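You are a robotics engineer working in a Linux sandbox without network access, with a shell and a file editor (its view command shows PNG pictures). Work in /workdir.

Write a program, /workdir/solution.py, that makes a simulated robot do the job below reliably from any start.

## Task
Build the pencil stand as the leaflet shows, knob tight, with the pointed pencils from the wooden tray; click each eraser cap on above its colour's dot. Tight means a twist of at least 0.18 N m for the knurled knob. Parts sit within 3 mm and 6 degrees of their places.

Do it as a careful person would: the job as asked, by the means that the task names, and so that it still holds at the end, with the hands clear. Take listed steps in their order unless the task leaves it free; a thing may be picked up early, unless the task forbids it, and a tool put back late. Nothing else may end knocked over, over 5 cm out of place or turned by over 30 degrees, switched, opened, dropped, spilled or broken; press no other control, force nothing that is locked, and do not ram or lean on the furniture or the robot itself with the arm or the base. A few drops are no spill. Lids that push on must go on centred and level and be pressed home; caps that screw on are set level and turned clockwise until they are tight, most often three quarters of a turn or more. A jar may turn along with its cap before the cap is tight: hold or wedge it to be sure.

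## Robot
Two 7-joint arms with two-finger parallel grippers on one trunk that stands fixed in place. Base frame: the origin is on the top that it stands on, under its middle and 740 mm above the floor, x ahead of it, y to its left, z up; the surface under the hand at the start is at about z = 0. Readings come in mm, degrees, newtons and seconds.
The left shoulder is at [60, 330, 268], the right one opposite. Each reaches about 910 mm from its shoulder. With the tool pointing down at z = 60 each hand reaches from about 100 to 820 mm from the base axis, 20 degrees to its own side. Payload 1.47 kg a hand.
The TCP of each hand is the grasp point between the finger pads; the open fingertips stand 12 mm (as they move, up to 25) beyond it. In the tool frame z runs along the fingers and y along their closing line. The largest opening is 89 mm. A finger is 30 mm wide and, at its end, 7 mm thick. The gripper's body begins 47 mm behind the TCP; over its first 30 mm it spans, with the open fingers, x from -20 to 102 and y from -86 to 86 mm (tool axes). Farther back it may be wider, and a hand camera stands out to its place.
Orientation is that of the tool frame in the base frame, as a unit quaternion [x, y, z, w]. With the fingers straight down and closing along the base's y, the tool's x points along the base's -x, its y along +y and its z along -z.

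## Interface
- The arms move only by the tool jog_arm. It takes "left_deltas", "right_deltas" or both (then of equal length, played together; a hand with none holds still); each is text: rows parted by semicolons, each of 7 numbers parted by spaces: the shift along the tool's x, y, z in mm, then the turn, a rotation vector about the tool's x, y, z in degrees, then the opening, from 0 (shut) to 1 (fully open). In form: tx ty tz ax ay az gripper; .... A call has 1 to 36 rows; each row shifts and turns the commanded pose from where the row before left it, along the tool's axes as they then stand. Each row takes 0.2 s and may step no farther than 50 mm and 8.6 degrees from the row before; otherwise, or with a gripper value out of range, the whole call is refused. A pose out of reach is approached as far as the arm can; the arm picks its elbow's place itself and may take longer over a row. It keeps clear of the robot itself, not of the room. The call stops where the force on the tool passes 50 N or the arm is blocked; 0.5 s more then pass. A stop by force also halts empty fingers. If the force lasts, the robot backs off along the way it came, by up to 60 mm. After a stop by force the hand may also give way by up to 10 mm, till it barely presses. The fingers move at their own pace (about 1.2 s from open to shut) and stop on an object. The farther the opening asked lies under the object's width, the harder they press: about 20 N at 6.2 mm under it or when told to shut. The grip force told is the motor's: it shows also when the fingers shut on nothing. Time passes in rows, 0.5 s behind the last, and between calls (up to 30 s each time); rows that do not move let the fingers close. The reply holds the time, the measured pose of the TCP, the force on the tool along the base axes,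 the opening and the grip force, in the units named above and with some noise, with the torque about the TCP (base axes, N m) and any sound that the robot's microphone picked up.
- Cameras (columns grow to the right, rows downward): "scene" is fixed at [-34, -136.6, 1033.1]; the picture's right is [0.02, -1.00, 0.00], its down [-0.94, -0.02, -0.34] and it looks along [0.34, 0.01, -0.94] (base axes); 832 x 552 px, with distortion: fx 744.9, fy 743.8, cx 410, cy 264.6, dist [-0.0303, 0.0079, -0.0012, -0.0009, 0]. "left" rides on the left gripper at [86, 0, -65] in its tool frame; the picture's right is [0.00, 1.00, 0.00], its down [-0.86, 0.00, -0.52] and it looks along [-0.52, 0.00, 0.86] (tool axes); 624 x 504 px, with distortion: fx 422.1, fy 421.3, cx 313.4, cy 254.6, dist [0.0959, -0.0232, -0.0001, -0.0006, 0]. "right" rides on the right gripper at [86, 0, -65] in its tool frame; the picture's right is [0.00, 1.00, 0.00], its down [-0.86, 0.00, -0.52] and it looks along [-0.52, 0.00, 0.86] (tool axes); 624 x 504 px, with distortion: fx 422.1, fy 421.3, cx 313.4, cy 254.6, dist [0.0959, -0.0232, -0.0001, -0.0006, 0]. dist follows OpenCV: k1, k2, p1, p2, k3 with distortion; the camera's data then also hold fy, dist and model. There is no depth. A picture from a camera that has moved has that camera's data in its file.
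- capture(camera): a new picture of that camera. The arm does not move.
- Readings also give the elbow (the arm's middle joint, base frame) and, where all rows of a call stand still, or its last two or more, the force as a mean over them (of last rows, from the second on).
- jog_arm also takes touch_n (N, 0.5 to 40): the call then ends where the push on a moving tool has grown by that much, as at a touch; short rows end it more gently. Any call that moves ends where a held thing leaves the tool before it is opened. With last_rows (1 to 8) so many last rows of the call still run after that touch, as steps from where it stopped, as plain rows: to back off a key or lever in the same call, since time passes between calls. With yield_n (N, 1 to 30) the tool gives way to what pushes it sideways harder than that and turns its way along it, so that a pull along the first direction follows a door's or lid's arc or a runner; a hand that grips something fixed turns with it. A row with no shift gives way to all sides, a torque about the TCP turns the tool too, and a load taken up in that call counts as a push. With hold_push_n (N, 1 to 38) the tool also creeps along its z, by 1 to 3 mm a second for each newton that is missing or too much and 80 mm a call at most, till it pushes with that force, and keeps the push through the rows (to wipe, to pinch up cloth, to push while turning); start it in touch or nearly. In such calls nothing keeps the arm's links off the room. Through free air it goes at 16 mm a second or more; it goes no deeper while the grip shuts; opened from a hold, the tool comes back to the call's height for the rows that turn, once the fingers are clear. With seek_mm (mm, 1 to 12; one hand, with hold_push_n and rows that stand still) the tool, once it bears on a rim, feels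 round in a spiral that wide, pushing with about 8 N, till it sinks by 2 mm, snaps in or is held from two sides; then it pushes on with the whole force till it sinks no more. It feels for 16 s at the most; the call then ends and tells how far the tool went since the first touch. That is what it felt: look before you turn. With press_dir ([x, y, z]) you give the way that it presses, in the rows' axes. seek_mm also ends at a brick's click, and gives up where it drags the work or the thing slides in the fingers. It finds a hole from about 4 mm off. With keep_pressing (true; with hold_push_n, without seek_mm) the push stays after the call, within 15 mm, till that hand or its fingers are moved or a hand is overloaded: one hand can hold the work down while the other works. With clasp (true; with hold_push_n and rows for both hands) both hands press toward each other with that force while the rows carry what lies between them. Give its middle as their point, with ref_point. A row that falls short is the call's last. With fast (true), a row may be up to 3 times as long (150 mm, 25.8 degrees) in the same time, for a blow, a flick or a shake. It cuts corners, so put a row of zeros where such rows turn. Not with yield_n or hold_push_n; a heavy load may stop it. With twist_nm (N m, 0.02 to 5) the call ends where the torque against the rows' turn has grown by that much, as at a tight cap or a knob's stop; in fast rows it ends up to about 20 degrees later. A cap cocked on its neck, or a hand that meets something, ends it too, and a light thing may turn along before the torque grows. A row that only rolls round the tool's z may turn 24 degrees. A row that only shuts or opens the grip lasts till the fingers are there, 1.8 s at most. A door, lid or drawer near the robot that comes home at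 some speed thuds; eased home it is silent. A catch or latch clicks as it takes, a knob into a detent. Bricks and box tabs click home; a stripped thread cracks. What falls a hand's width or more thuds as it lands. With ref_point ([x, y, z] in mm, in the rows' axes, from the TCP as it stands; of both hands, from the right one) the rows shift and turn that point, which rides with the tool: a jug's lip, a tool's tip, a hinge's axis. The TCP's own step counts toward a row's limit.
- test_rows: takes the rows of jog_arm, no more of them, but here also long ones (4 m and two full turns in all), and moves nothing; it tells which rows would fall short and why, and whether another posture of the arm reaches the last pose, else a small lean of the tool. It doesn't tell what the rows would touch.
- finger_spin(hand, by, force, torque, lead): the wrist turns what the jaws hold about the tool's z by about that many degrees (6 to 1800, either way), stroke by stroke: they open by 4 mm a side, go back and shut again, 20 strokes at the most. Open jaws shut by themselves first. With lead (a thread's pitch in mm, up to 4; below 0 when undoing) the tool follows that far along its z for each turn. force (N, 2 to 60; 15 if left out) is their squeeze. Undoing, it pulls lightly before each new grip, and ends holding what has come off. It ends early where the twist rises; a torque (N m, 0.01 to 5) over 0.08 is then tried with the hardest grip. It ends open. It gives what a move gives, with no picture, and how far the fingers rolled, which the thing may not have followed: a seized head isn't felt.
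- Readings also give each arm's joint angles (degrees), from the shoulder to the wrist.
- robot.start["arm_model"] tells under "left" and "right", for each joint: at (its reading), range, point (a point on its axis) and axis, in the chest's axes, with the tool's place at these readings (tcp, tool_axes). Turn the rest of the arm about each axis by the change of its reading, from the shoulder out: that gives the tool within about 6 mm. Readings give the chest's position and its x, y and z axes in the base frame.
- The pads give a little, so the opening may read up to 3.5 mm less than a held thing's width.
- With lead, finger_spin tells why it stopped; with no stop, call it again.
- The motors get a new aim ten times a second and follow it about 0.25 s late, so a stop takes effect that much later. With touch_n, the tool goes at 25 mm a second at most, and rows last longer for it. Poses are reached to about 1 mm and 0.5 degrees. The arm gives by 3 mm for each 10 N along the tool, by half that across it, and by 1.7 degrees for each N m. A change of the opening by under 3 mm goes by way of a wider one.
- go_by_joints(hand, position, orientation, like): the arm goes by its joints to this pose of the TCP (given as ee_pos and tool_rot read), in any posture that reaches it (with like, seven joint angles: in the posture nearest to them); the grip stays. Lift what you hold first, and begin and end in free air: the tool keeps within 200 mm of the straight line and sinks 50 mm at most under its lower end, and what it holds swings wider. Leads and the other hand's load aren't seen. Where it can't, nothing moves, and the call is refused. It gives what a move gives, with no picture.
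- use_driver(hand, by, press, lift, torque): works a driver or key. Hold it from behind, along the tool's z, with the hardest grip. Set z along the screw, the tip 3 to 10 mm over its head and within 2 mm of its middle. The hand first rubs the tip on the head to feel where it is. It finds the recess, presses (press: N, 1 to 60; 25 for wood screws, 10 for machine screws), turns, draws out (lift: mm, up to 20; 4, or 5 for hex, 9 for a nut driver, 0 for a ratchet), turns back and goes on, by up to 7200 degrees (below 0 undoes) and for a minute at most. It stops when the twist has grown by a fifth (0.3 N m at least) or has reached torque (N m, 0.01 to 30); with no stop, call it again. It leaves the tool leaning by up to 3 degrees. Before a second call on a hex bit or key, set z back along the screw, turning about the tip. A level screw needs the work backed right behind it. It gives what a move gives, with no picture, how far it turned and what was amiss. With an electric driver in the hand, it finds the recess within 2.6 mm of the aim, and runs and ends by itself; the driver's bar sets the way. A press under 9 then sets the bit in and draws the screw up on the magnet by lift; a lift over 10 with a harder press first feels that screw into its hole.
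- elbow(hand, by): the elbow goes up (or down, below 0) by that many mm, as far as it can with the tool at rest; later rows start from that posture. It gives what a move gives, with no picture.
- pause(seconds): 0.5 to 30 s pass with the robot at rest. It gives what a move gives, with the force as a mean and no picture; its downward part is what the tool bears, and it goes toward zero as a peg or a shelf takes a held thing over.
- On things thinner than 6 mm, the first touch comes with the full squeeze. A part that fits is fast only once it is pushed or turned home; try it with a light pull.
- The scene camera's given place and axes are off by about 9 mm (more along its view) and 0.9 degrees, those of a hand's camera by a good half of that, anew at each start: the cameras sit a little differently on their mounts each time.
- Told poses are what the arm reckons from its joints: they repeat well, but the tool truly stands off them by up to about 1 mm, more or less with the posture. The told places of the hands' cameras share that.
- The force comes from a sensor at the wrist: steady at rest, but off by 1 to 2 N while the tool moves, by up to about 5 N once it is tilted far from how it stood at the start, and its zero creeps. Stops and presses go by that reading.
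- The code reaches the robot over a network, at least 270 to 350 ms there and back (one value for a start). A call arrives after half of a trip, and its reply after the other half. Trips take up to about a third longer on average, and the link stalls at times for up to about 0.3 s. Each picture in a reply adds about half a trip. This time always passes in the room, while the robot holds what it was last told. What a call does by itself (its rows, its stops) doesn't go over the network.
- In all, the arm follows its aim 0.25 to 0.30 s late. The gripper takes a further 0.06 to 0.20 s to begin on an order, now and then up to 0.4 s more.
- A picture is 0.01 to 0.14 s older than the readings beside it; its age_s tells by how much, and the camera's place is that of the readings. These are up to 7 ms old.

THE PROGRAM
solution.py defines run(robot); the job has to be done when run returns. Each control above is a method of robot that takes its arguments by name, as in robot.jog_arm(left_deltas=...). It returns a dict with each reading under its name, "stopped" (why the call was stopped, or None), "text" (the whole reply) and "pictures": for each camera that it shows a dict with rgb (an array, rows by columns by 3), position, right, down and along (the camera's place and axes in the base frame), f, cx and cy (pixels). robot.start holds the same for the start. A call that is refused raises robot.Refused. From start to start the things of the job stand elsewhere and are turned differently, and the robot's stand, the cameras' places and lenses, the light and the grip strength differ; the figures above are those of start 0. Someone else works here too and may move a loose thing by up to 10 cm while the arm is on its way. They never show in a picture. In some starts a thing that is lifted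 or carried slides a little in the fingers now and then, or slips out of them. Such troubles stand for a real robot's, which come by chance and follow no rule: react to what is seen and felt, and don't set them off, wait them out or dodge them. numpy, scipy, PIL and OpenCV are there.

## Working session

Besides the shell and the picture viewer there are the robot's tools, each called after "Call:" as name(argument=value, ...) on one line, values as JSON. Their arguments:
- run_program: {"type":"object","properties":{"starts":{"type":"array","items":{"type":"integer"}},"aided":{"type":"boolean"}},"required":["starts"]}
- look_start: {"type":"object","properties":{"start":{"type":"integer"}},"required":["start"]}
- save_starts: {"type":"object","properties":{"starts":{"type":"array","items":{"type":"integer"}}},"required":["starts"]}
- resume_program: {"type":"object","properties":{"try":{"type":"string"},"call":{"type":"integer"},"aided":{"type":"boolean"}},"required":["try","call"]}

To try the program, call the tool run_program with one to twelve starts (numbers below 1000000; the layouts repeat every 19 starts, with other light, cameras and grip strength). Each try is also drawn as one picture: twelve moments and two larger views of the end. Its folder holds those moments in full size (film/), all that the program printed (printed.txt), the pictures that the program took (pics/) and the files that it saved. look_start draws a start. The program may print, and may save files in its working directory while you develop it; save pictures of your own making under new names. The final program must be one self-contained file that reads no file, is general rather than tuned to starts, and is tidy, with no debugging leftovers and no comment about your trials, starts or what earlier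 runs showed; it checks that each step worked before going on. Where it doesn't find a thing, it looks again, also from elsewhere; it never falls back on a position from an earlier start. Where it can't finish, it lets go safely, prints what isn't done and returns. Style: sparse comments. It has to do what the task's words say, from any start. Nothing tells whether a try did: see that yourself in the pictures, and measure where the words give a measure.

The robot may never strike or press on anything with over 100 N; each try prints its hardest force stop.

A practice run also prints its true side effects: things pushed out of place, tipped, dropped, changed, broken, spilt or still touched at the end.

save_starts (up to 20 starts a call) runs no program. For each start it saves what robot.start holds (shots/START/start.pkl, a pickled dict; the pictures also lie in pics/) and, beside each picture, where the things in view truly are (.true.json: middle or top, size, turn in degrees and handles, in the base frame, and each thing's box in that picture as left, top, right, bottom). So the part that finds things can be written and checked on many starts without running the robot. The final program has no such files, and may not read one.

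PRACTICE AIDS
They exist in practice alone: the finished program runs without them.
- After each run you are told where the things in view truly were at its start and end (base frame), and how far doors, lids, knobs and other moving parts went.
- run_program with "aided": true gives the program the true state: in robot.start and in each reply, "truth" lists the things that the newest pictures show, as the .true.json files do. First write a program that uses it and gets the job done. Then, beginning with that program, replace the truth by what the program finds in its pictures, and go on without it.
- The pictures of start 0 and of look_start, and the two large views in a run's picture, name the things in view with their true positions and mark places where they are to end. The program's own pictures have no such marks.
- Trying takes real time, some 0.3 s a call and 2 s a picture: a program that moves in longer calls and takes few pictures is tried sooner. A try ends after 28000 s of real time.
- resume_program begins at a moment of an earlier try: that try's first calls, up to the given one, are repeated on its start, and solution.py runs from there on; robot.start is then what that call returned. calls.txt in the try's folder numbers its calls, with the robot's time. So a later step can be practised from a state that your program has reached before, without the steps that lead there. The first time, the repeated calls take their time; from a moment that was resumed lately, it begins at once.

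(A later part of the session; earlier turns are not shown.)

Call:
run_program(starts=[19061,19063,19065,19066,19069,19070,19071,19072,19073,19074,19083,19079])

```text
start 19061: the program ran to its end; ended at 1285 s after 636 calls; force stops 0; side effects: none; picture: runs/061_start19061/film.png
truly, at the start (base frame, mm): socket disc middle [288.0, 55.0, 14.0], turned -90.0 degrees; brass spacer middle [175.0, 2.0, 13.0], turned 110.0 degrees; guide disc middle [116.0, 179.0, 13.0], turned 75.0 degrees; top collar middle [474.0, -93.0, 10.0], turned -86.0 degrees; pointed pencil middle [334.0, -254.0, 35.0], turned 176.0 degrees; pointed pencil middle [334.0, -286.0, 35.0], turned -4.0 degrees; pointed pencil middle [329.0, -350.0, 35.0], turned 176.0 degrees; pointed pencil middle [325.0, -382.0, 35.0], turned 176.0 degrees; pointed pencil middle [323.0, -446.0, 34.0], turned -4.0 degrees; pointed pencil middle [316.0, -477.0, 35.0], turned 176.0 degrees; knurled knob middle [569.0, 232.0, 13.0], turned -69.0 degrees; small sign middle [319.0, 308.0, 20.0], turned -177.0 degrees; eraser cap middle [433.0, -54.0, 13.0], turned -128.0 degrees; eraser cap middle [411.0, 194.0, 13.0], turned 162.0 degrees; eraser cap middle [176.0, -101.0, 13.0], turned -120.0 degrees; eraser cap middle [117.0, 83.0, 13.0], turned -180.0 degrees
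truly, at the end (base frame, mm): socket disc middle [320.0, -95.0, 28.0], turned -90.0 degrees; guide disc middle [320.0, -95.0, 81.0], turned 150.0 degrees; top collar middle [320.0, -95.0, 104.0], turned -57.0 degrees; pointed pencil middle [321.0, -50.0, 113.0], turned -74.0 degrees; pointed pencil middle [360.0, -73.0, 113.0], turned -75.0 degrees; pointed pencil middle [357.0, -116.0, 113.0], turned 150.0 degrees; pointed pencil middle [283.0, -72.0, 113.0], turned -60.0 degrees; pointed pencil middle [322.0, -139.0, 113.0], turned 119.0 degrees; pointed pencil middle [281.0, -116.0, 113.0], turned -32.0 degrees; knurled knob middle [320.0, -95.0, 126.0], turned -134.0 degrees; small sign middle [320.0, -95.0, 150.0], turned -90.0 degrees; eraser cap middle [324.0, -139.0, 210.0], turned -90.0 degrees; eraser cap middle [356.0, -116.0, 210.0], turned 90.0 degrees; eraser cap middle [361.0, -74.0, 210.0], turned -90.0 degrees; eraser cap middle [323.0, -49.0, 210.0], turned -89.0 degrees; eraser cap middle [283.0, -71.0, 210.0], turned 115.0 degrees
The pencil stand is built.

start 19063: the program ran to its end; ended at 1328 s after 634 calls; force stops 0; side effects: none; picture: runs/061_start19063/film.png
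truly, at the start (base frame, mm): socket disc middle [223.0, 276.0, 14.0], turned -159.0 degrees; brass spacer middle [484.0, 111.0, 13.0], turned -161.0 degrees; guide disc middle [186.0, 439.0, 13.0], turned 113.0 degrees; top collar middle [351.0, 259.0, 10.0], turned 145.0 degrees; pointed pencil middle [331.0, -44.0, 35.0], turned 174.0 degrees; pointed pencil middle [330.0, -76.0, 35.0], turned -6.0 degrees; pointed pencil middle [323.0, -140.0, 35.0], turned 174.0 degrees; pointed pencil middle [319.0, -171.0, 35.0], turned 174.0 degrees; pointed pencil middle [314.0, -235.0, 34.0], turned -6.0 degrees; pointed pencil middle [307.0, -267.0, 35.0], turned 174.0 degrees; knurled knob middle [396.0, 317.0, 13.0], turned -105.0 degrees; small sign middle [463.0, 494.0, 20.0], turned -28.0 degrees; eraser cap middle [564.0, 329.0, 13.0], turned -105.0 degrees; eraser cap middle [412.0, 426.0, 13.0], turned 162.0 degrees; eraser cap middle [606.0, 331.0, 13.0], turned 29.0 degrees; eraser cap middle [429.0, 25.0, 13.0], turned -73.0 degrees
truly, at the end (base frame, mm): socket disc middle [320.0, 105.0, 28.0], turned -151.0 degrees; guide disc middle [320.0, 105.0, 81.0], turned 30.0 degrees; top collar middle [320.0, 105.0, 104.0], turned 144.0 degrees; pointed pencil middle [319.0, 62.0, 113.0], turned 74.0 degrees; pointed pencil middle [282.0, 126.0, 113.0], turned 104.0 degrees; pointed pencil middle [282.0, 82.0, 113.0], turned 73.0 degrees; pointed pencil middle [359.0, 82.0, 113.0], turned 89.0 degrees; pointed pencil middle [358.0, 126.0, 113.0], turned 104.0 degrees; pointed pencil middle [320.0, 148.0, 113.0], turned -119.0 degrees; knurled knob middle [320.0, 105.0, 126.0], turned -171.0 degrees; small sign middle [320.0, 105.0, 150.0], turned -90.0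 degrees; eraser cap middle [319.0, 63.0, 210.0], turned -89.0 degrees; eraser cap middle [360.0, 81.0, 210.0], turned 91.0 degrees; eraser cap middle [357.0, 125.0, 210.0], turned -91.0 degrees; eraser cap middle [320.0, 147.0, 210.0], turned -90.0 degrees; eraser cap middle [283.0, 124.0, 210.0], turned 90.0 degrees
The pencil stand is built.

start 19065: the program ran to its end; ended at 1322 s after 644 calls; force stops 0; side effects: none; picture: runs/061_start19065/film.png
truly, at the start (base frame, mm): socket disc middle [295.0, 57.0, 14.0], turned -88.0 degrees; brass spacer middle [180.0, -89.0, 13.0], turned 112.0 degrees; guide disc middle [292.0, 259.0, 13.0], turned -96.0 degrees; top collar middle [628.0, 189.0, 10.0], turned -173.0 degrees; pointed pencil middle [273.0, -250.0, 35.0], turned 171.0 degrees; pointed pencil middle [270.0, -282.0, 35.0], turned -9.0 degrees; pointed pencil middle [260.0, -345.0, 35.0], turned 171.0 degrees; pointed pencil middle [254.0, -376.0, 35.0], turned 171.0 degrees; pointed pencil middle [246.0, -440.0, 34.0], turned -9.0 degrees; pointed pencil middle [238.0, -471.0, 35.0], turned 171.0 degrees; knurled knob middle [486.0, -133.0, 13.0], turned -154.0 degrees; eraser cap middle [546.0, 181.0, 13.0], turned 109.0 degrees; eraser cap middle [413.0, 139.0, 13.0], turned -155.0 degrees; eraser cap middle [528.0, 287.0, 13.0], turned -127.0 degrees; eraser cap middle [436.0, -10.0, 13.0], turned 24.0 degrees; eraser cap middle [173.0, -3.0, 13.0], turned -33.0 degrees
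truly, at the end (base frame, mm): socket disc middle [320.0, -95.0, 28.0], turned -90.0 degrees; brass spacer middle [320.0, -96.0, 55.0], turned 126.0 degrees; guide disc middle [320.0, -95.0, 81.0], turned -150.0 degrees; top collar middle [320.0, -95.0, 104.0], turned 67.0 degrees; pointed pencil middle [283.0, -116.0, 113.0], turned -30.0 degrees; pointed pencil middle [357.0, -73.0, 113.0], turned 165.0 degrees; pointed pencil middle [322.0, -139.0, 113.0], turned 120.0 degrees; pointed pencil middle [320.0, -52.0, 113.0], turned -75.0 degrees; pointed pencil middle [281.0, -75.0, 113.0], turned -60.0 degrees; pointed pencil middle [357.0, -116.0, 113.0], turned 150.0 degrees; knurled knob middle [320.0, -95.0, 126.0], turned -175.0 degrees; small sign middle [320.0, -95.0, 150.0], turned 90.0 degrees; eraser cap middle [324.0, -138.0, 210.0], turned 84.0 degrees; eraser cap middle [356.0, -114.0, 210.0], turned 92.0 degrees; eraser cap middle [356.0, -73.0, 210.0], turned -89.0 degrees; eraser cap middle [320.0, -54.0, 210.0], turned 90.0 degrees
The pencil stand is built.

start 19066: the program ran to its end; ended at 1338 s after 651 calls; force stops 0; side effects: none; picture: runs/061_start19066/film.png
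truly, at the start (base frame, mm): socket disc middle [292.0, 362.0, 14.0], turned -93.0 degrees; brass spacer middle [450.0, 249.0, 13.0], turned 111.0 degrees; guide disc middle [79.0, 503.0, 13.0], turned 34.0 degrees; top collar middle [442.0, 170.0, 10.0], turned -15.0 degrees; pointed pencil middle [289.0, 28.0, 35.0], turned 169.0 degrees; pointed pencil middle [285.0, -4.0, 35.0], turned -11.0 degrees; pointed pencil middle [272.0, -67.0, 35.0], turned 169.0 degrees; pointed pencil middle [265.0, -98.0, 35.0], turned 169.0 degrees; pointed pencil middle [255.0, -161.0, 34.0], turned -11.0 degrees; pointed pencil middle [245.0, -192.0, 35.0], turned 169.0 degrees; knurled knob middle [313.0, 469.0, 13.0], turned 46.0 degrees; small sign middle [566.0, 449.0, 20.0], turned 154.0 degrees; eraser cap middle [361.0, 513.0, 13.0], turned 126.0 degrees; eraser cap middle [415.0, 404.0, 13.0], turned 168.0 degrees; eraser cap middle [560.0, 504.0, 13.0], turned 103.0 degrees; eraser cap middle [454.0, 600.0, 13.0], turned 10.0 degrees
truly, at the end (base frame, mm): socket disc middle [320.0, 205.0, 28.0], turned -90.0 degrees; brass spacer middle [320.0, 205.0, 55.0], turned 82.0 degrees; guide disc middle [320.0, 205.0, 81.0], turned -90.0 degrees; top collar middle [320.0, 205.0, 104.0], turned -26.0 degrees; pointed pencil middle [321.0, 160.0, 113.0], turned 134.0 degrees; pointed pencil middle [358.0, 184.0, 113.0], turned 73.0 degrees; pointed pencil middle [282.0, 228.0, 113.0], turned 120.0 degrees; pointed pencil middle [280.0, 184.0, 113.0], turned 151.0 degrees; pointed pencil middle [357.0, 227.0, 113.0], turned 150.0 degrees; pointed pencil middle [321.0, 248.0, 113.0], turned 150.0 degrees; knurled knob middle [320.0, 205.0, 126.0], turned -44.0 degrees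; small sign middle [320.0, 205.0, 150.0], turned 90.0 degrees; eraser cap middle [322.0, 158.0, 210.0], turned 64.0 degrees; eraser cap middle [358.0, 185.0, 210.0], turned 90.0 degrees; eraser cap middle [356.0, 227.0, 210.0], turned 91.0 degrees; eraser cap middle [322.0, 248.0, 210.0], turned -89.0 degrees
The pencil stand is built.

start 19069: the program ran to its end; ended at 1328 s after 642 calls; force stops 0; side effects: none; picture: runs/061_start19069/film.png
truly, at the start (base frame, mm): socket disc middle [219.0, 372.0, 14.0], turned 177.0 degrees; brass spacer middle [652.0, 489.0, 13.0], turned 152.0 degrees; guide disc middle [285.0, 510.0, 13.0], turned -90.0 degrees; top collar middle [441.0, 232.0, 10.0], turned 16.0 degrees; pointed pencil middle [289.0, 34.0, 35.0], turned 153.0 degrees; pointed pencil middle [276.0, 5.0, 35.0], turned -27.0 degrees; pointed pencil middle [247.0, -52.0, 35.0], turned 153.0 degrees; pointed pencil middle [231.0, -80.0, 35.0], turned 153.0 degrees; pointed pencil middle [204.0, -138.0, 34.0], turned -27.0 degrees; pointed pencil middle [187.0, -165.0, 35.0], turned 153.0 degrees; knurled knob middle [483.0, 163.0, 13.0], turned 124.0 degrees; small sign middle [116.0, 509.0, 20.0], turned -152.0 degrees; eraser cap middle [422.0, 418.0, 13.0], turned -118.0 degrees; eraser cap middle [509.0, 590.0, 13.0], turned -162.0 degrees; eraser cap middle [348.0, 328.0, 13.0], turned -164.0 degrees; eraser cap middle [168.0, 481.0, 13.0], turned 37.0 degrees
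truly, at the end (base frame, mm): socket disc middle [320.0, 205.0, 28.0], turned -150.0 degrees; guide disc middle [320.0, 205.0, 81.0], turned -150.0 degrees; top collar middle [320.0, 205.0, 104.0], turned 2.0 degrees; pointed pencil middle [321.0, 159.0, 113.0], turned 74.0 degrees; pointed pencil middle [360.0, 227.0, 113.0], turned 90.0 degrees; pointed pencil middle [320.0, 250.0, 113.0], turned -119.0 degrees; pointed pencil middle [281.0, 226.0, 113.0], turned 60.0 degrees; pointed pencil middle [359.0, 182.0, 113.0], turned 150.0 degrees; pointed pencil middle [281.0, 184.0, 113.0], turned 118.0 degrees; knurled knob middle [320.0, 205.0, 126.0], turned 95.0 degrees; small sign middle [320.0, 205.0, 150.0], turned 90.0 degrees; eraser cap middle [323.0, 158.0, 210.0], turned -91.0 degrees; eraser cap middle [360.0, 181.0, 210.0], turned 91.0 degrees; eraser cap middle [362.0, 228.0, 210.0], turned 91.0 degrees; eraser cap middle [320.0, 251.0, 210.0], turned -89.0 degrees; eraser cap middle [281.0, 224.0, 210.0], turned -90.0 degrees
The pencil stand is built.

start 19070: the program ran to its end; ended at 1199 s after 608 calls; force stops 0; side effects: none; picture: runs/061_start19070/film.png
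truly, at the start (base frame, mm): socket disc middle [203.0, 314.0, 14.0], turned -97.0 degrees; brass spacer middle [407.0, 118.0, 13.0], turned 125.0 degrees; guide disc middle [227.0, 495.0, 13.0], turned -98.0 degrees; top collar middle [345.0, 410.0, 10.0], turned 90.0 degrees; pointed pencil middle [213.0, 0.0, 35.0], turned -175.0 degrees; pointed pencil middle [217.0, -32.0, 35.0], turned 5.0 degrees; pointed pencil middle [222.0, -95.0, 35.0], turned -175.0 degrees; pointed pencil middle [223.0, -127.0, 35.0], turned -175.0 degrees; pointed pencil middle [231.0, -191.0, 34.0], turned 5.0 degrees; pointed pencil middle [229.0, -223.0, 35.0], turned -175.0 degrees; small sign middle [340.0, 343.0, 20.0], turned 157.0 degrees; eraser cap middle [379.0, 495.0, 13.0], turned 50.0 degrees; eraser cap middle [317.0, 454.0, 13.0], turned -131.0 degrees; eraser cap middle [565.0, 428.0, 13.0], turned 126.0 degrees; eraser cap middle [403.0, 536.0, 13.0], turned 65.0 degrees; eraser cap middle [498.0, 432.0, 13.0], turned 23.0 degrees
truly, at the end (base frame, mm): socket disc middle [270.0, 155.0, 28.0], turned -150.0 degrees; guide disc middle [270.0, 155.0, 81.0], turned 150.0 degrees; top collar middle [270.0, 154.0, 104.0], turned 45.0 degrees; pointed pencil middle [231.0, 133.0, 113.0], turned 134.0 degrees; pointed pencil middle [308.0, 132.0, 113.0], turned 135.0 degrees; pointed pencil middle [309.0, 178.0, 113.0], turned 150.0 degrees; pointed pencil middle [269.0, 200.0, 113.0], turned 150.0 degrees; pointed pencil middle [232.0, 179.0, 113.0], turned 120.0 degrees; pointed pencil middle [269.0, 110.0, 113.0], turned 119.0 degrees; knurled knob middle [270.0, 155.0, 126.0], turned -102.0 degrees; small sign middle [270.0, 155.0, 150.0], turned 90.0 degrees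; eraser cap middle [269.0, 108.0, 210.0], turned 90.0 degrees; eraser cap middle [308.0, 131.0, 210.0], turned -89.0 degrees; eraser cap middle [311.0, 178.0, 210.0], turned 90.0 degrees; eraser cap middle [268.0, 200.0, 210.0], turned 92.0 degrees; eraser cap middle [233.0, 181.0, 210.0], turned -89.0 degrees
The pencil stand is built.

start 19071: the program ran to its end; ended at 1274 s after 614 calls; force stops 0; side effects: none; picture: runs/061_start19071/film.png
truly, at the start (base frame, mm): socket disc middle [330.0, 459.0, 14.0], turned -97.0 degrees; brass spacer middle [388.0, 575.0, 13.0], turned -91.0 degrees; guide disc middle [282.0, 607.0, 13.0], turned -87.0 degrees; top collar middle [444.0, 368.0, 10.0], turned 40.0 degrees; pointed pencil middle [202.0, 142.0, 35.0], turned -176.0 degrees; pointed pencil middle [206.0, 111.0, 35.0], turned 4.0 degrees; pointed pencil middle [210.0, 47.0, 35.0], turned -176.0 degrees; pointed pencil middle [211.0, 15.0, 35.0], turned -176.0 degrees; pointed pencil middle [217.0, -49.0, 34.0], turned 4.0 degrees; pointed pencil middle [215.0, -81.0, 35.0], turned -176.0 degrees; knurled knob middle [466.0, 742.0, 13.0], turned -110.0 degrees; small sign middle [588.0, 611.0, 20.0], turned 24.0 degrees; eraser cap middle [428.0, 500.0, 13.0], turned -99.0 degrees; eraser cap middle [388.0, 631.0, 13.0], turned 19.0 degrees; eraser cap middle [534.0, 486.0, 13.0], turned -159.0 degrees; eraser cap middle [591.0, 542.0, 13.0], turned 49.0 degrees
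truly, at the end (base frame, mm): socket disc middle [320.0, 305.0, 28.0], turned -90.0 degrees; guide disc middle [320.0, 305.0, 81.0], turned -150.0 degrees; top collar middle [321.0, 305.0, 104.0], turned 10.0 degrees; pointed pencil middle [284.0, 327.0, 113.0], turned 90.0 degrees; pointed pencil middle [321.0, 348.0, 113.0], turned 104.0 degrees; pointed pencil middle [360.0, 282.0, 113.0], turned 89.0 degrees; pointed pencil middle [360.0, 327.0, 113.0], turned 180.0 degrees; pointed pencil middle [284.0, 282.0, 113.0], turned 164.0 degrees; pointed pencil middle [322.0, 260.0, 113.0], turned 134.0 degrees; knurled knob middle [320.0, 305.0, 126.0], turned -176.0 degrees; small sign middle [320.0, 305.0, 150.0], turned -90.0 degrees; eraser cap middle [323.0, 259.0, 210.0], turned -91.0 degrees; eraser cap middle [361.0, 282.0, 210.0], turned -88.0 degrees; eraser cap middle [363.0, 328.0, 210.0], turned -90.0 degrees; eraser cap middle [322.0, 346.0, 210.0], turned 89.0 degrees; eraser cap middle [286.0, 328.0, 210.0], turned 91.0 degrees
The pencil stand is built.

start 19072: the program ran to its end; ended at 1292 s after 619 calls; force stops 0; side effects: none; picture: runs/061_start19072/film.png
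truly, at the start (base frame, mm): socket disc middle [285.0, 270.0, 14.0], turned -90.0 degrees; brass spacer middle [93.0, 171.0, 13.0], turned 45.0 degrees; guide disc middle [191.0, 441.0, 13.0], turned -30.0 degrees; top collar middle [468.0, 502.0, 10.0], turned 107.0 degrees; pointed pencil middle [355.0, -53.0, 35.0], turned 159.0 degrees; pointed pencil middle [345.0, -83.0, 35.0], turned -21.0 degrees; pointed pencil middle [322.0, -143.0, 35.0], turned 159.0 degrees; pointed pencil middle [309.0, -172.0, 35.0], turned 159.0 degrees; pointed pencil middle [288.0, -233.0, 34.0], turned -21.0 degrees; pointed pencil middle [273.0, -261.0, 35.0], turned 159.0 degrees; knurled knob middle [381.0, 440.0, 13.0], turned -80.0 degrees; small sign middle [642.0, 427.0, 20.0], turned 100.0 degrees; eraser cap middle [458.0, 136.0, 13.0], turned 28.0 degrees; eraser cap middle [485.0, 173.0, 13.0], turned -60.0 degrees; eraser cap middle [212.0, 157.0, 13.0], turned -164.0 degrees; eraser cap middle [433.0, 241.0, 13.0], turned -95.0 degrees
truly, at the end (base frame, mm): socket disc middle [320.0, 105.0, 28.0], turned -30.0 degrees; guide disc middle [320.0, 105.0, 81.0], turned -90.0 degrees; top collar middle [319.0, 105.0, 104.0], turned 30.0 degrees; pointed pencil middle [356.0, 127.0, 113.0], turned -134.0 degrees; pointed pencil middle [357.0, 82.0, 113.0], turned 89.0 degrees; pointed pencil middle [321.0, 148.0, 113.0], turned -121.0 degrees; pointed pencil middle [282.0, 126.0, 113.0], turned 90.0 degrees; pointed pencil middle [320.0, 63.0, 113.0], turned 94.0 degrees; pointed pencil middle [282.0, 82.0, 113.0], turned 74.0 degrees; knurled knob middle [320.0, 105.0, 126.0], turned -162.0 degrees; small sign middle [320.0, 105.0, 150.0], turned 90.0 degrees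; eraser cap middle [321.0, 65.0, 210.0], turned 91.0 degrees; eraser cap middle [357.0, 81.0, 210.0], turned 91.0 degrees; eraser cap middle [354.0, 126.0, 210.0], turned 91.0 degrees; eraser cap middle [322.0, 148.0, 210.0], turned -90.0 degrees; eraser cap middle [281.0, 124.0, 210.0], turned 93.0 degrees
The pencil stand is built.

start 19073: the program ran to its end; ended at 1323 s after 650 calls; force stops 0; side effects: none; picture: runs/061_start19073/film.png
truly, at the start (base frame, mm): socket disc middle [307.0, -42.0, 14.0], turned -90.0 degrees; brass spacer middle [414.0, -54.0, 13.0], turned 155.0 degrees; guide disc middle [179.0, 137.0, 13.0], turned -67.0 degrees; top collar middle [659.0, 58.0, 10.0], turned 155.0 degrees; pointed pencil middle [282.0, -362.0, 35.0], turned -171.0 degrees; pointed pencil middle [289.0, -394.0, 35.0], turned 9.0 degrees; pointed pencil middle [299.0, -457.0, 35.0], turned -171.0 degrees; pointed pencil middle [303.0, -489.0, 35.0], turned -171.0 degrees; pointed pencil middle [315.0, -551.0, 34.0], turned 9.0 degrees; pointed pencil middle [316.0, -584.0, 35.0], turned -171.0 degrees; knurled knob middle [461.0, 203.0, 13.0], turned -84.0 degrees; small sign middle [339.0, 128.0, 20.0], turned 71.0 degrees; eraser cap middle [551.0, 29.0, 13.0], turned 17.0 degrees; eraser cap middle [399.0, 79.0, 13.0], turned 35.0 degrees; eraser cap middle [513.0, -298.0, 13.0], turned 45.0 degrees; eraser cap middle [161.0, -179.0, 13.0], turned -145.0 degrees
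truly, at the end (base frame, mm): socket disc middle [320.0, -195.0, 28.0], turned -89.0 degrees; brass spacer middle [320.0, -195.0, 55.0], turned 155.0 degrees; guide disc middle [320.0, -195.0, 81.0], turned -90.0 degrees; top collar middle [319.0, -195.0, 104.0], turned 49.0 degrees; pointed pencil middle [283.0, -217.0, 113.0], turned 90.0 degrees; pointed pencil middle [282.0, -172.0, 113.0], turned -60.0 degrees; pointed pencil middle [320.0, -238.0, 113.0], turned 120.0 degrees; pointed pencil middle [357.0, -218.0, 113.0], turned 119.0 degrees; pointed pencil middle [321.0, -150.0, 113.0], turned -76.0 degrees; pointed pencil middle [356.0, -174.0, 113.0], turned -150.0 degrees; knurled knob middle [320.0, -195.0, 126.0], turned -119.0 degrees; small sign middle [320.0, -195.0, 150.0], turned 90.0 degrees; eraser cap middle [319.0, -237.0, 210.0], turned -90.0 degrees; eraser cap middle [357.0, -220.0, 210.0], turned -65.0 degrees; eraser cap middle [354.0, -175.0, 210.0], turned 90.0 degrees; eraser cap middle [323.0, -148.0, 210.0], turned 90.0 degrees
The pencil stand is built.

start 19074: the program ran to its end; ended at 1414 s after 699 calls; force stops 0; side effects: none; picture: runs/061_start19074/film.png
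truly, at the start (base frame, mm): socket disc middle [232.0, 107.0, 14.0], turned -90.0 degrees; brass spacer middle [364.0, 326.0, 13.0], turned 95.0 degrees; guide disc middle [101.0, 201.0, 13.0], turned -90.0 degrees; top collar middle [137.0, 63.0, 10.0], turned -168.0 degrees; pointed pencil middle [344.0, -177.0, 35.0], turned 177.0 degrees; pointed pencil middle [344.0, -209.0, 35.0], turned -3.0 degrees; pointed pencil middle [340.0, -273.0, 35.0], turned 177.0 degrees; pointed pencil middle [338.0, -304.0, 35.0], turned 177.0 degrees; pointed pencil middle [337.0, -368.0, 34.0], turned -3.0 degrees; pointed pencil middle [331.0, -400.0, 35.0], turned 177.0 degrees; knurled knob middle [336.0, 166.0, 13.0], turned -7.0 degrees; small sign middle [535.0, 197.0, 20.0], turned 77.0 degrees; eraser cap middle [365.0, 232.0, 13.0], turned -38.0 degrees; eraser cap middle [424.0, -20.0, 13.0], turned 153.0 degrees; eraser cap middle [444.0, -69.0, 13.0], turned 144.0 degrees; eraser cap middle [258.0, 266.0, 13.0], turned -152.0 degrees
truly, at the end (base frame, mm): socket disc middle [270.0, -45.0, 28.0], turned -90.0 degrees; guide disc middle [270.0, -45.0, 81.0], turned -90.0 degrees; top collar middle [270.0, -45.0, 104.0], turned 148.0 degrees; pointed pencil middle [232.0, -65.0, 113.0], turned 15.0 degrees; pointed pencil middle [269.0, -88.0, 113.0], turned 119.0 degrees; pointed pencil middle [309.0, -65.0, 113.0], turned 120.0 degrees; pointed pencil middle [233.0, -24.0, 113.0], turned -90.0 degrees; pointed pencil middle [271.0, -1.0, 113.0], turned -90.0 degrees; pointed pencil middle [310.0, -23.0, 113.0], turned 164.0 degrees; knurled knob middle [270.0, -45.0, 126.0], turned -49.0 degrees; small sign middle [270.0, -45.0, 150.0], turned 90.0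 degrees; eraser cap middle [266.0, -87.0, 210.0], turned -92.0 degrees; eraser cap middle [309.0, -64.0, 210.0], turned -90.0 degrees; eraser cap middle [312.0, -24.0, 210.0], turned -91.0 degrees; eraser cap middle [271.0, -1.0, 210.0], turned -89.0 degrees; eraser cap middle [235.0, -25.0, 210.0], turned 91.0 degrees
The pencil stand is built.

start 19083: the program ran to its end; ended at 1308 s after 631 calls; force stops 0; side effects: none; picture: runs/061_start19083/film.png
truly, at the start (base frame, mm): socket disc middle [123.0, -194.0, 14.0], turned 87.0 degrees; brass spacer middle [408.0, -491.0, 13.0], turned -102.0 degrees; guide disc middle [286.0, 0.0, 13.0], turned 6.0 degrees; pointed pencil middle [177.0, -449.0, 35.0], turned -166.0 degrees; pointed pencil middle [187.0, -479.0, 35.0], turned 14.0 degrees; pointed pencil middle [202.0, -542.0, 35.0], turned -166.0 degrees; pointed pencil middle [208.0, -573.0, 35.0], turned -166.0 degrees; pointed pencil middle [226.0, -635.0, 34.0], turned 14.0 degrees; pointed pencil middle [229.0, -667.0, 35.0], turned -166.0 degrees; knurled knob middle [396.0, 52.0, 13.0], turned 33.0 degrees; small sign middle [473.0, 146.0, 20.0], turned 148.0 degrees; eraser cap middle [504.0, -408.0, 13.0], turned -84.0 degrees; eraser cap middle [332.0, -186.0, 13.0], turned -162.0 degrees; eraser cap middle [261.0, -144.0, 13.0], turned 177.0 degrees; eraser cap middle [143.0, -25.0, 13.0], turned 94.0 degrees; eraser cap middle [406.0, -85.0, 13.0], turned -60.0 degrees
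truly, at the end (base frame, mm): socket disc middle [320.0, -295.0, 28.0], turned 30.0 degrees; brass spacer middle [320.0, -295.0, 55.0], turned -57.0 degrees; guide disc middle [320.0, -295.0, 81.0], turned -30.0 degrees; top collar middle [320.0, -295.0, 104.0], turned 149.0 degrees; pointed pencil middle [321.0, -250.0, 113.0], turned -74.0 degrees; pointed pencil middle [358.0, -318.0, 113.0], turned 105.0 degrees; pointed pencil middle [359.0, -273.0, 113.0], turned -168.0 degrees; pointed pencil middle [320.0, -340.0, 113.0], turned 87.0 degrees; pointed pencil middle [281.0, -317.0, 113.0], turned -150.0 degrees; pointed pencil middle [281.0, -272.0, 113.0], turned 118.0 degrees; knurled knob middle [320.0, -295.0, 126.0], turned -16.0 degrees; small sign middle [320.0, -295.0, 150.0], turned -90.0 degrees; eraser cap middle [321.0, -342.0, 210.0], turned -88.0 degrees; eraser cap middle [357.0, -320.0, 210.0], turned 92.0 degrees; eraser cap middle [360.0, -274.0, 210.0], turned 90.0 degrees; eraser cap middle [323.0, -248.0, 210.0], turned 93.0 degrees
The pencil stand is built.

start 19079: the program ran to its end; ended at 1316 s after 624 calls; force stops 0; side effects: none; picture: runs/061_start19079/film.png
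truly, at the start (base frame, mm): socket disc middle [292.0, 375.0, 14.0], turned 177.0 degrees; brass spacer middle [284.0, 282.0, 13.0], turned 16.0 degrees; guide disc middle [71.0, 459.0, 13.0], turned 108.0 degrees; top collar middle [507.0, 497.0, 10.0], turned 122.0 degrees; pointed pencil middle [346.0, -29.0, 35.0], turned 164.0 degrees; pointed pencil middle [340.0, -60.0, 35.0], turned -16.0 degrees; pointed pencil middle [321.0, -121.0, 35.0], turned 164.0 degrees; pointed pencil middle [311.0, -152.0, 35.0], turned 164.0 degrees; pointed pencil middle [295.0, -214.0, 34.0], turned -16.0 degrees; pointed pencil middle [283.0, -243.0, 35.0], turned 164.0 degrees; knurled knob middle [583.0, 420.0, 13.0], turned 160.0 degrees; small sign middle [247.0, 520.0, 20.0], turned 103.0 degrees; eraser cap middle [315.0, 511.0, 13.0], turned 56.0 degrees; eraser cap middle [456.0, 325.0, 13.0], turned 49.0 degrees; eraser cap middle [384.0, 395.0, 13.0], turned -109.0 degrees; eraser cap middle [527.0, 453.0, 13.0], turned -83.0 degrees
truly, at the end (base frame, mm): socket disc middle [270.0, 155.0, 28.0], turned 150.0 degrees; guide disc middle [270.0, 155.0, 81.0], turned -30.0 degrees; top collar middle [270.0, 154.0, 104.0], turned 107.0 degrees; pointed pencil middle [273.0, 111.0, 113.0], turned 61.0 degrees; pointed pencil middle [232.0, 132.0, 113.0], turned 119.0 degrees; pointed pencil middle [307.0, 133.0, 113.0], turned 134.0 degrees; pointed pencil middle [232.0, 179.0, 113.0], turned 104.0 degrees; pointed pencil middle [270.0, 200.0, 113.0], turned 149.0 degrees; pointed pencil middle [310.0, 178.0, 113.0], turned 149.0 degrees; knurled knob middle [270.0, 155.0, 126.0], turned 7.0 degrees; small sign middle [270.0, 155.0, 150.0], turned -90.0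 degrees; eraser cap middle [276.0, 110.0, 210.0], turned 89.0 degrees; eraser cap middle [306.0, 134.0, 210.0], turned 90.0 degrees; eraser cap middle [311.0, 178.0, 210.0], turned -91.0 degrees; eraser cap middle [268.0, 201.0, 210.0], turned -90.0 degrees; eraser cap middle [232.0, 181.0, 210.0], turned 92.0 degrees
The pencil stand is built.
```

```bash
cd /workdir && cat ends.py; python3 ends.py '061*'; md5sum solution.py final_v4.py; for d in runs/061*; do echo "$d: $(cat $d/printed.txt | tr '\n' ' ')"; done
```

```text
import cv2,glob,numpy as np,sys,os,json
ims=[]
for d in sorted(glob.glob('/workdir/runs/'+sys.argv[1]),key=lambda d:int(d.split('start')[-1])):
    ps=sorted(glob.glob(d+'/pics/*.png'),key=lambda f:int(os.path.basename(f).split('_')[0]))
    a=cv2.imread(ps[-1]); a=cv2.resize((255*(a/255.)**0.8).astype(np.uint8),(468,378),interpolation=cv2.INTER_AREA)
    cv2.putText(a,d.split('_')[-1],(3,16),0,0.6,(0,255,255),2); ims.append(a)
while len(ims)%4: ims.append(ims[0]*0)
cv2.imwrite('/workdir/tmp/a.png',np.vstack([np.hstack(ims[k:k+4]) for k in range(0,len(ims),4)]))
57a79866e45f23a53af405a6308ec3b3  solution.py
57a79866e45f23a53af405a6308ec3b3  final_v4.py
runs/061_start19061: The pencil stand is built. 
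runs/061_start19063: The pencil stand is built. 
runs/061_start19065: The pencil stand is built. 
runs/061_start19066: The pencil stand is built. 
runs/061_start19069: The pencil stand is built. 
runs/061_start19070: The pencil stand is built. 
runs/061_start19071: The pencil stand is built. 
runs/061_start19072: The pencil stand is built. 
runs/061_start19073: The pencil stand is built. 
runs/061_start19074: The pencil stand is built. 
runs/061_start19079: The pencil stand is built. 
runs/061_start19083: The pencil stand is built. 
```

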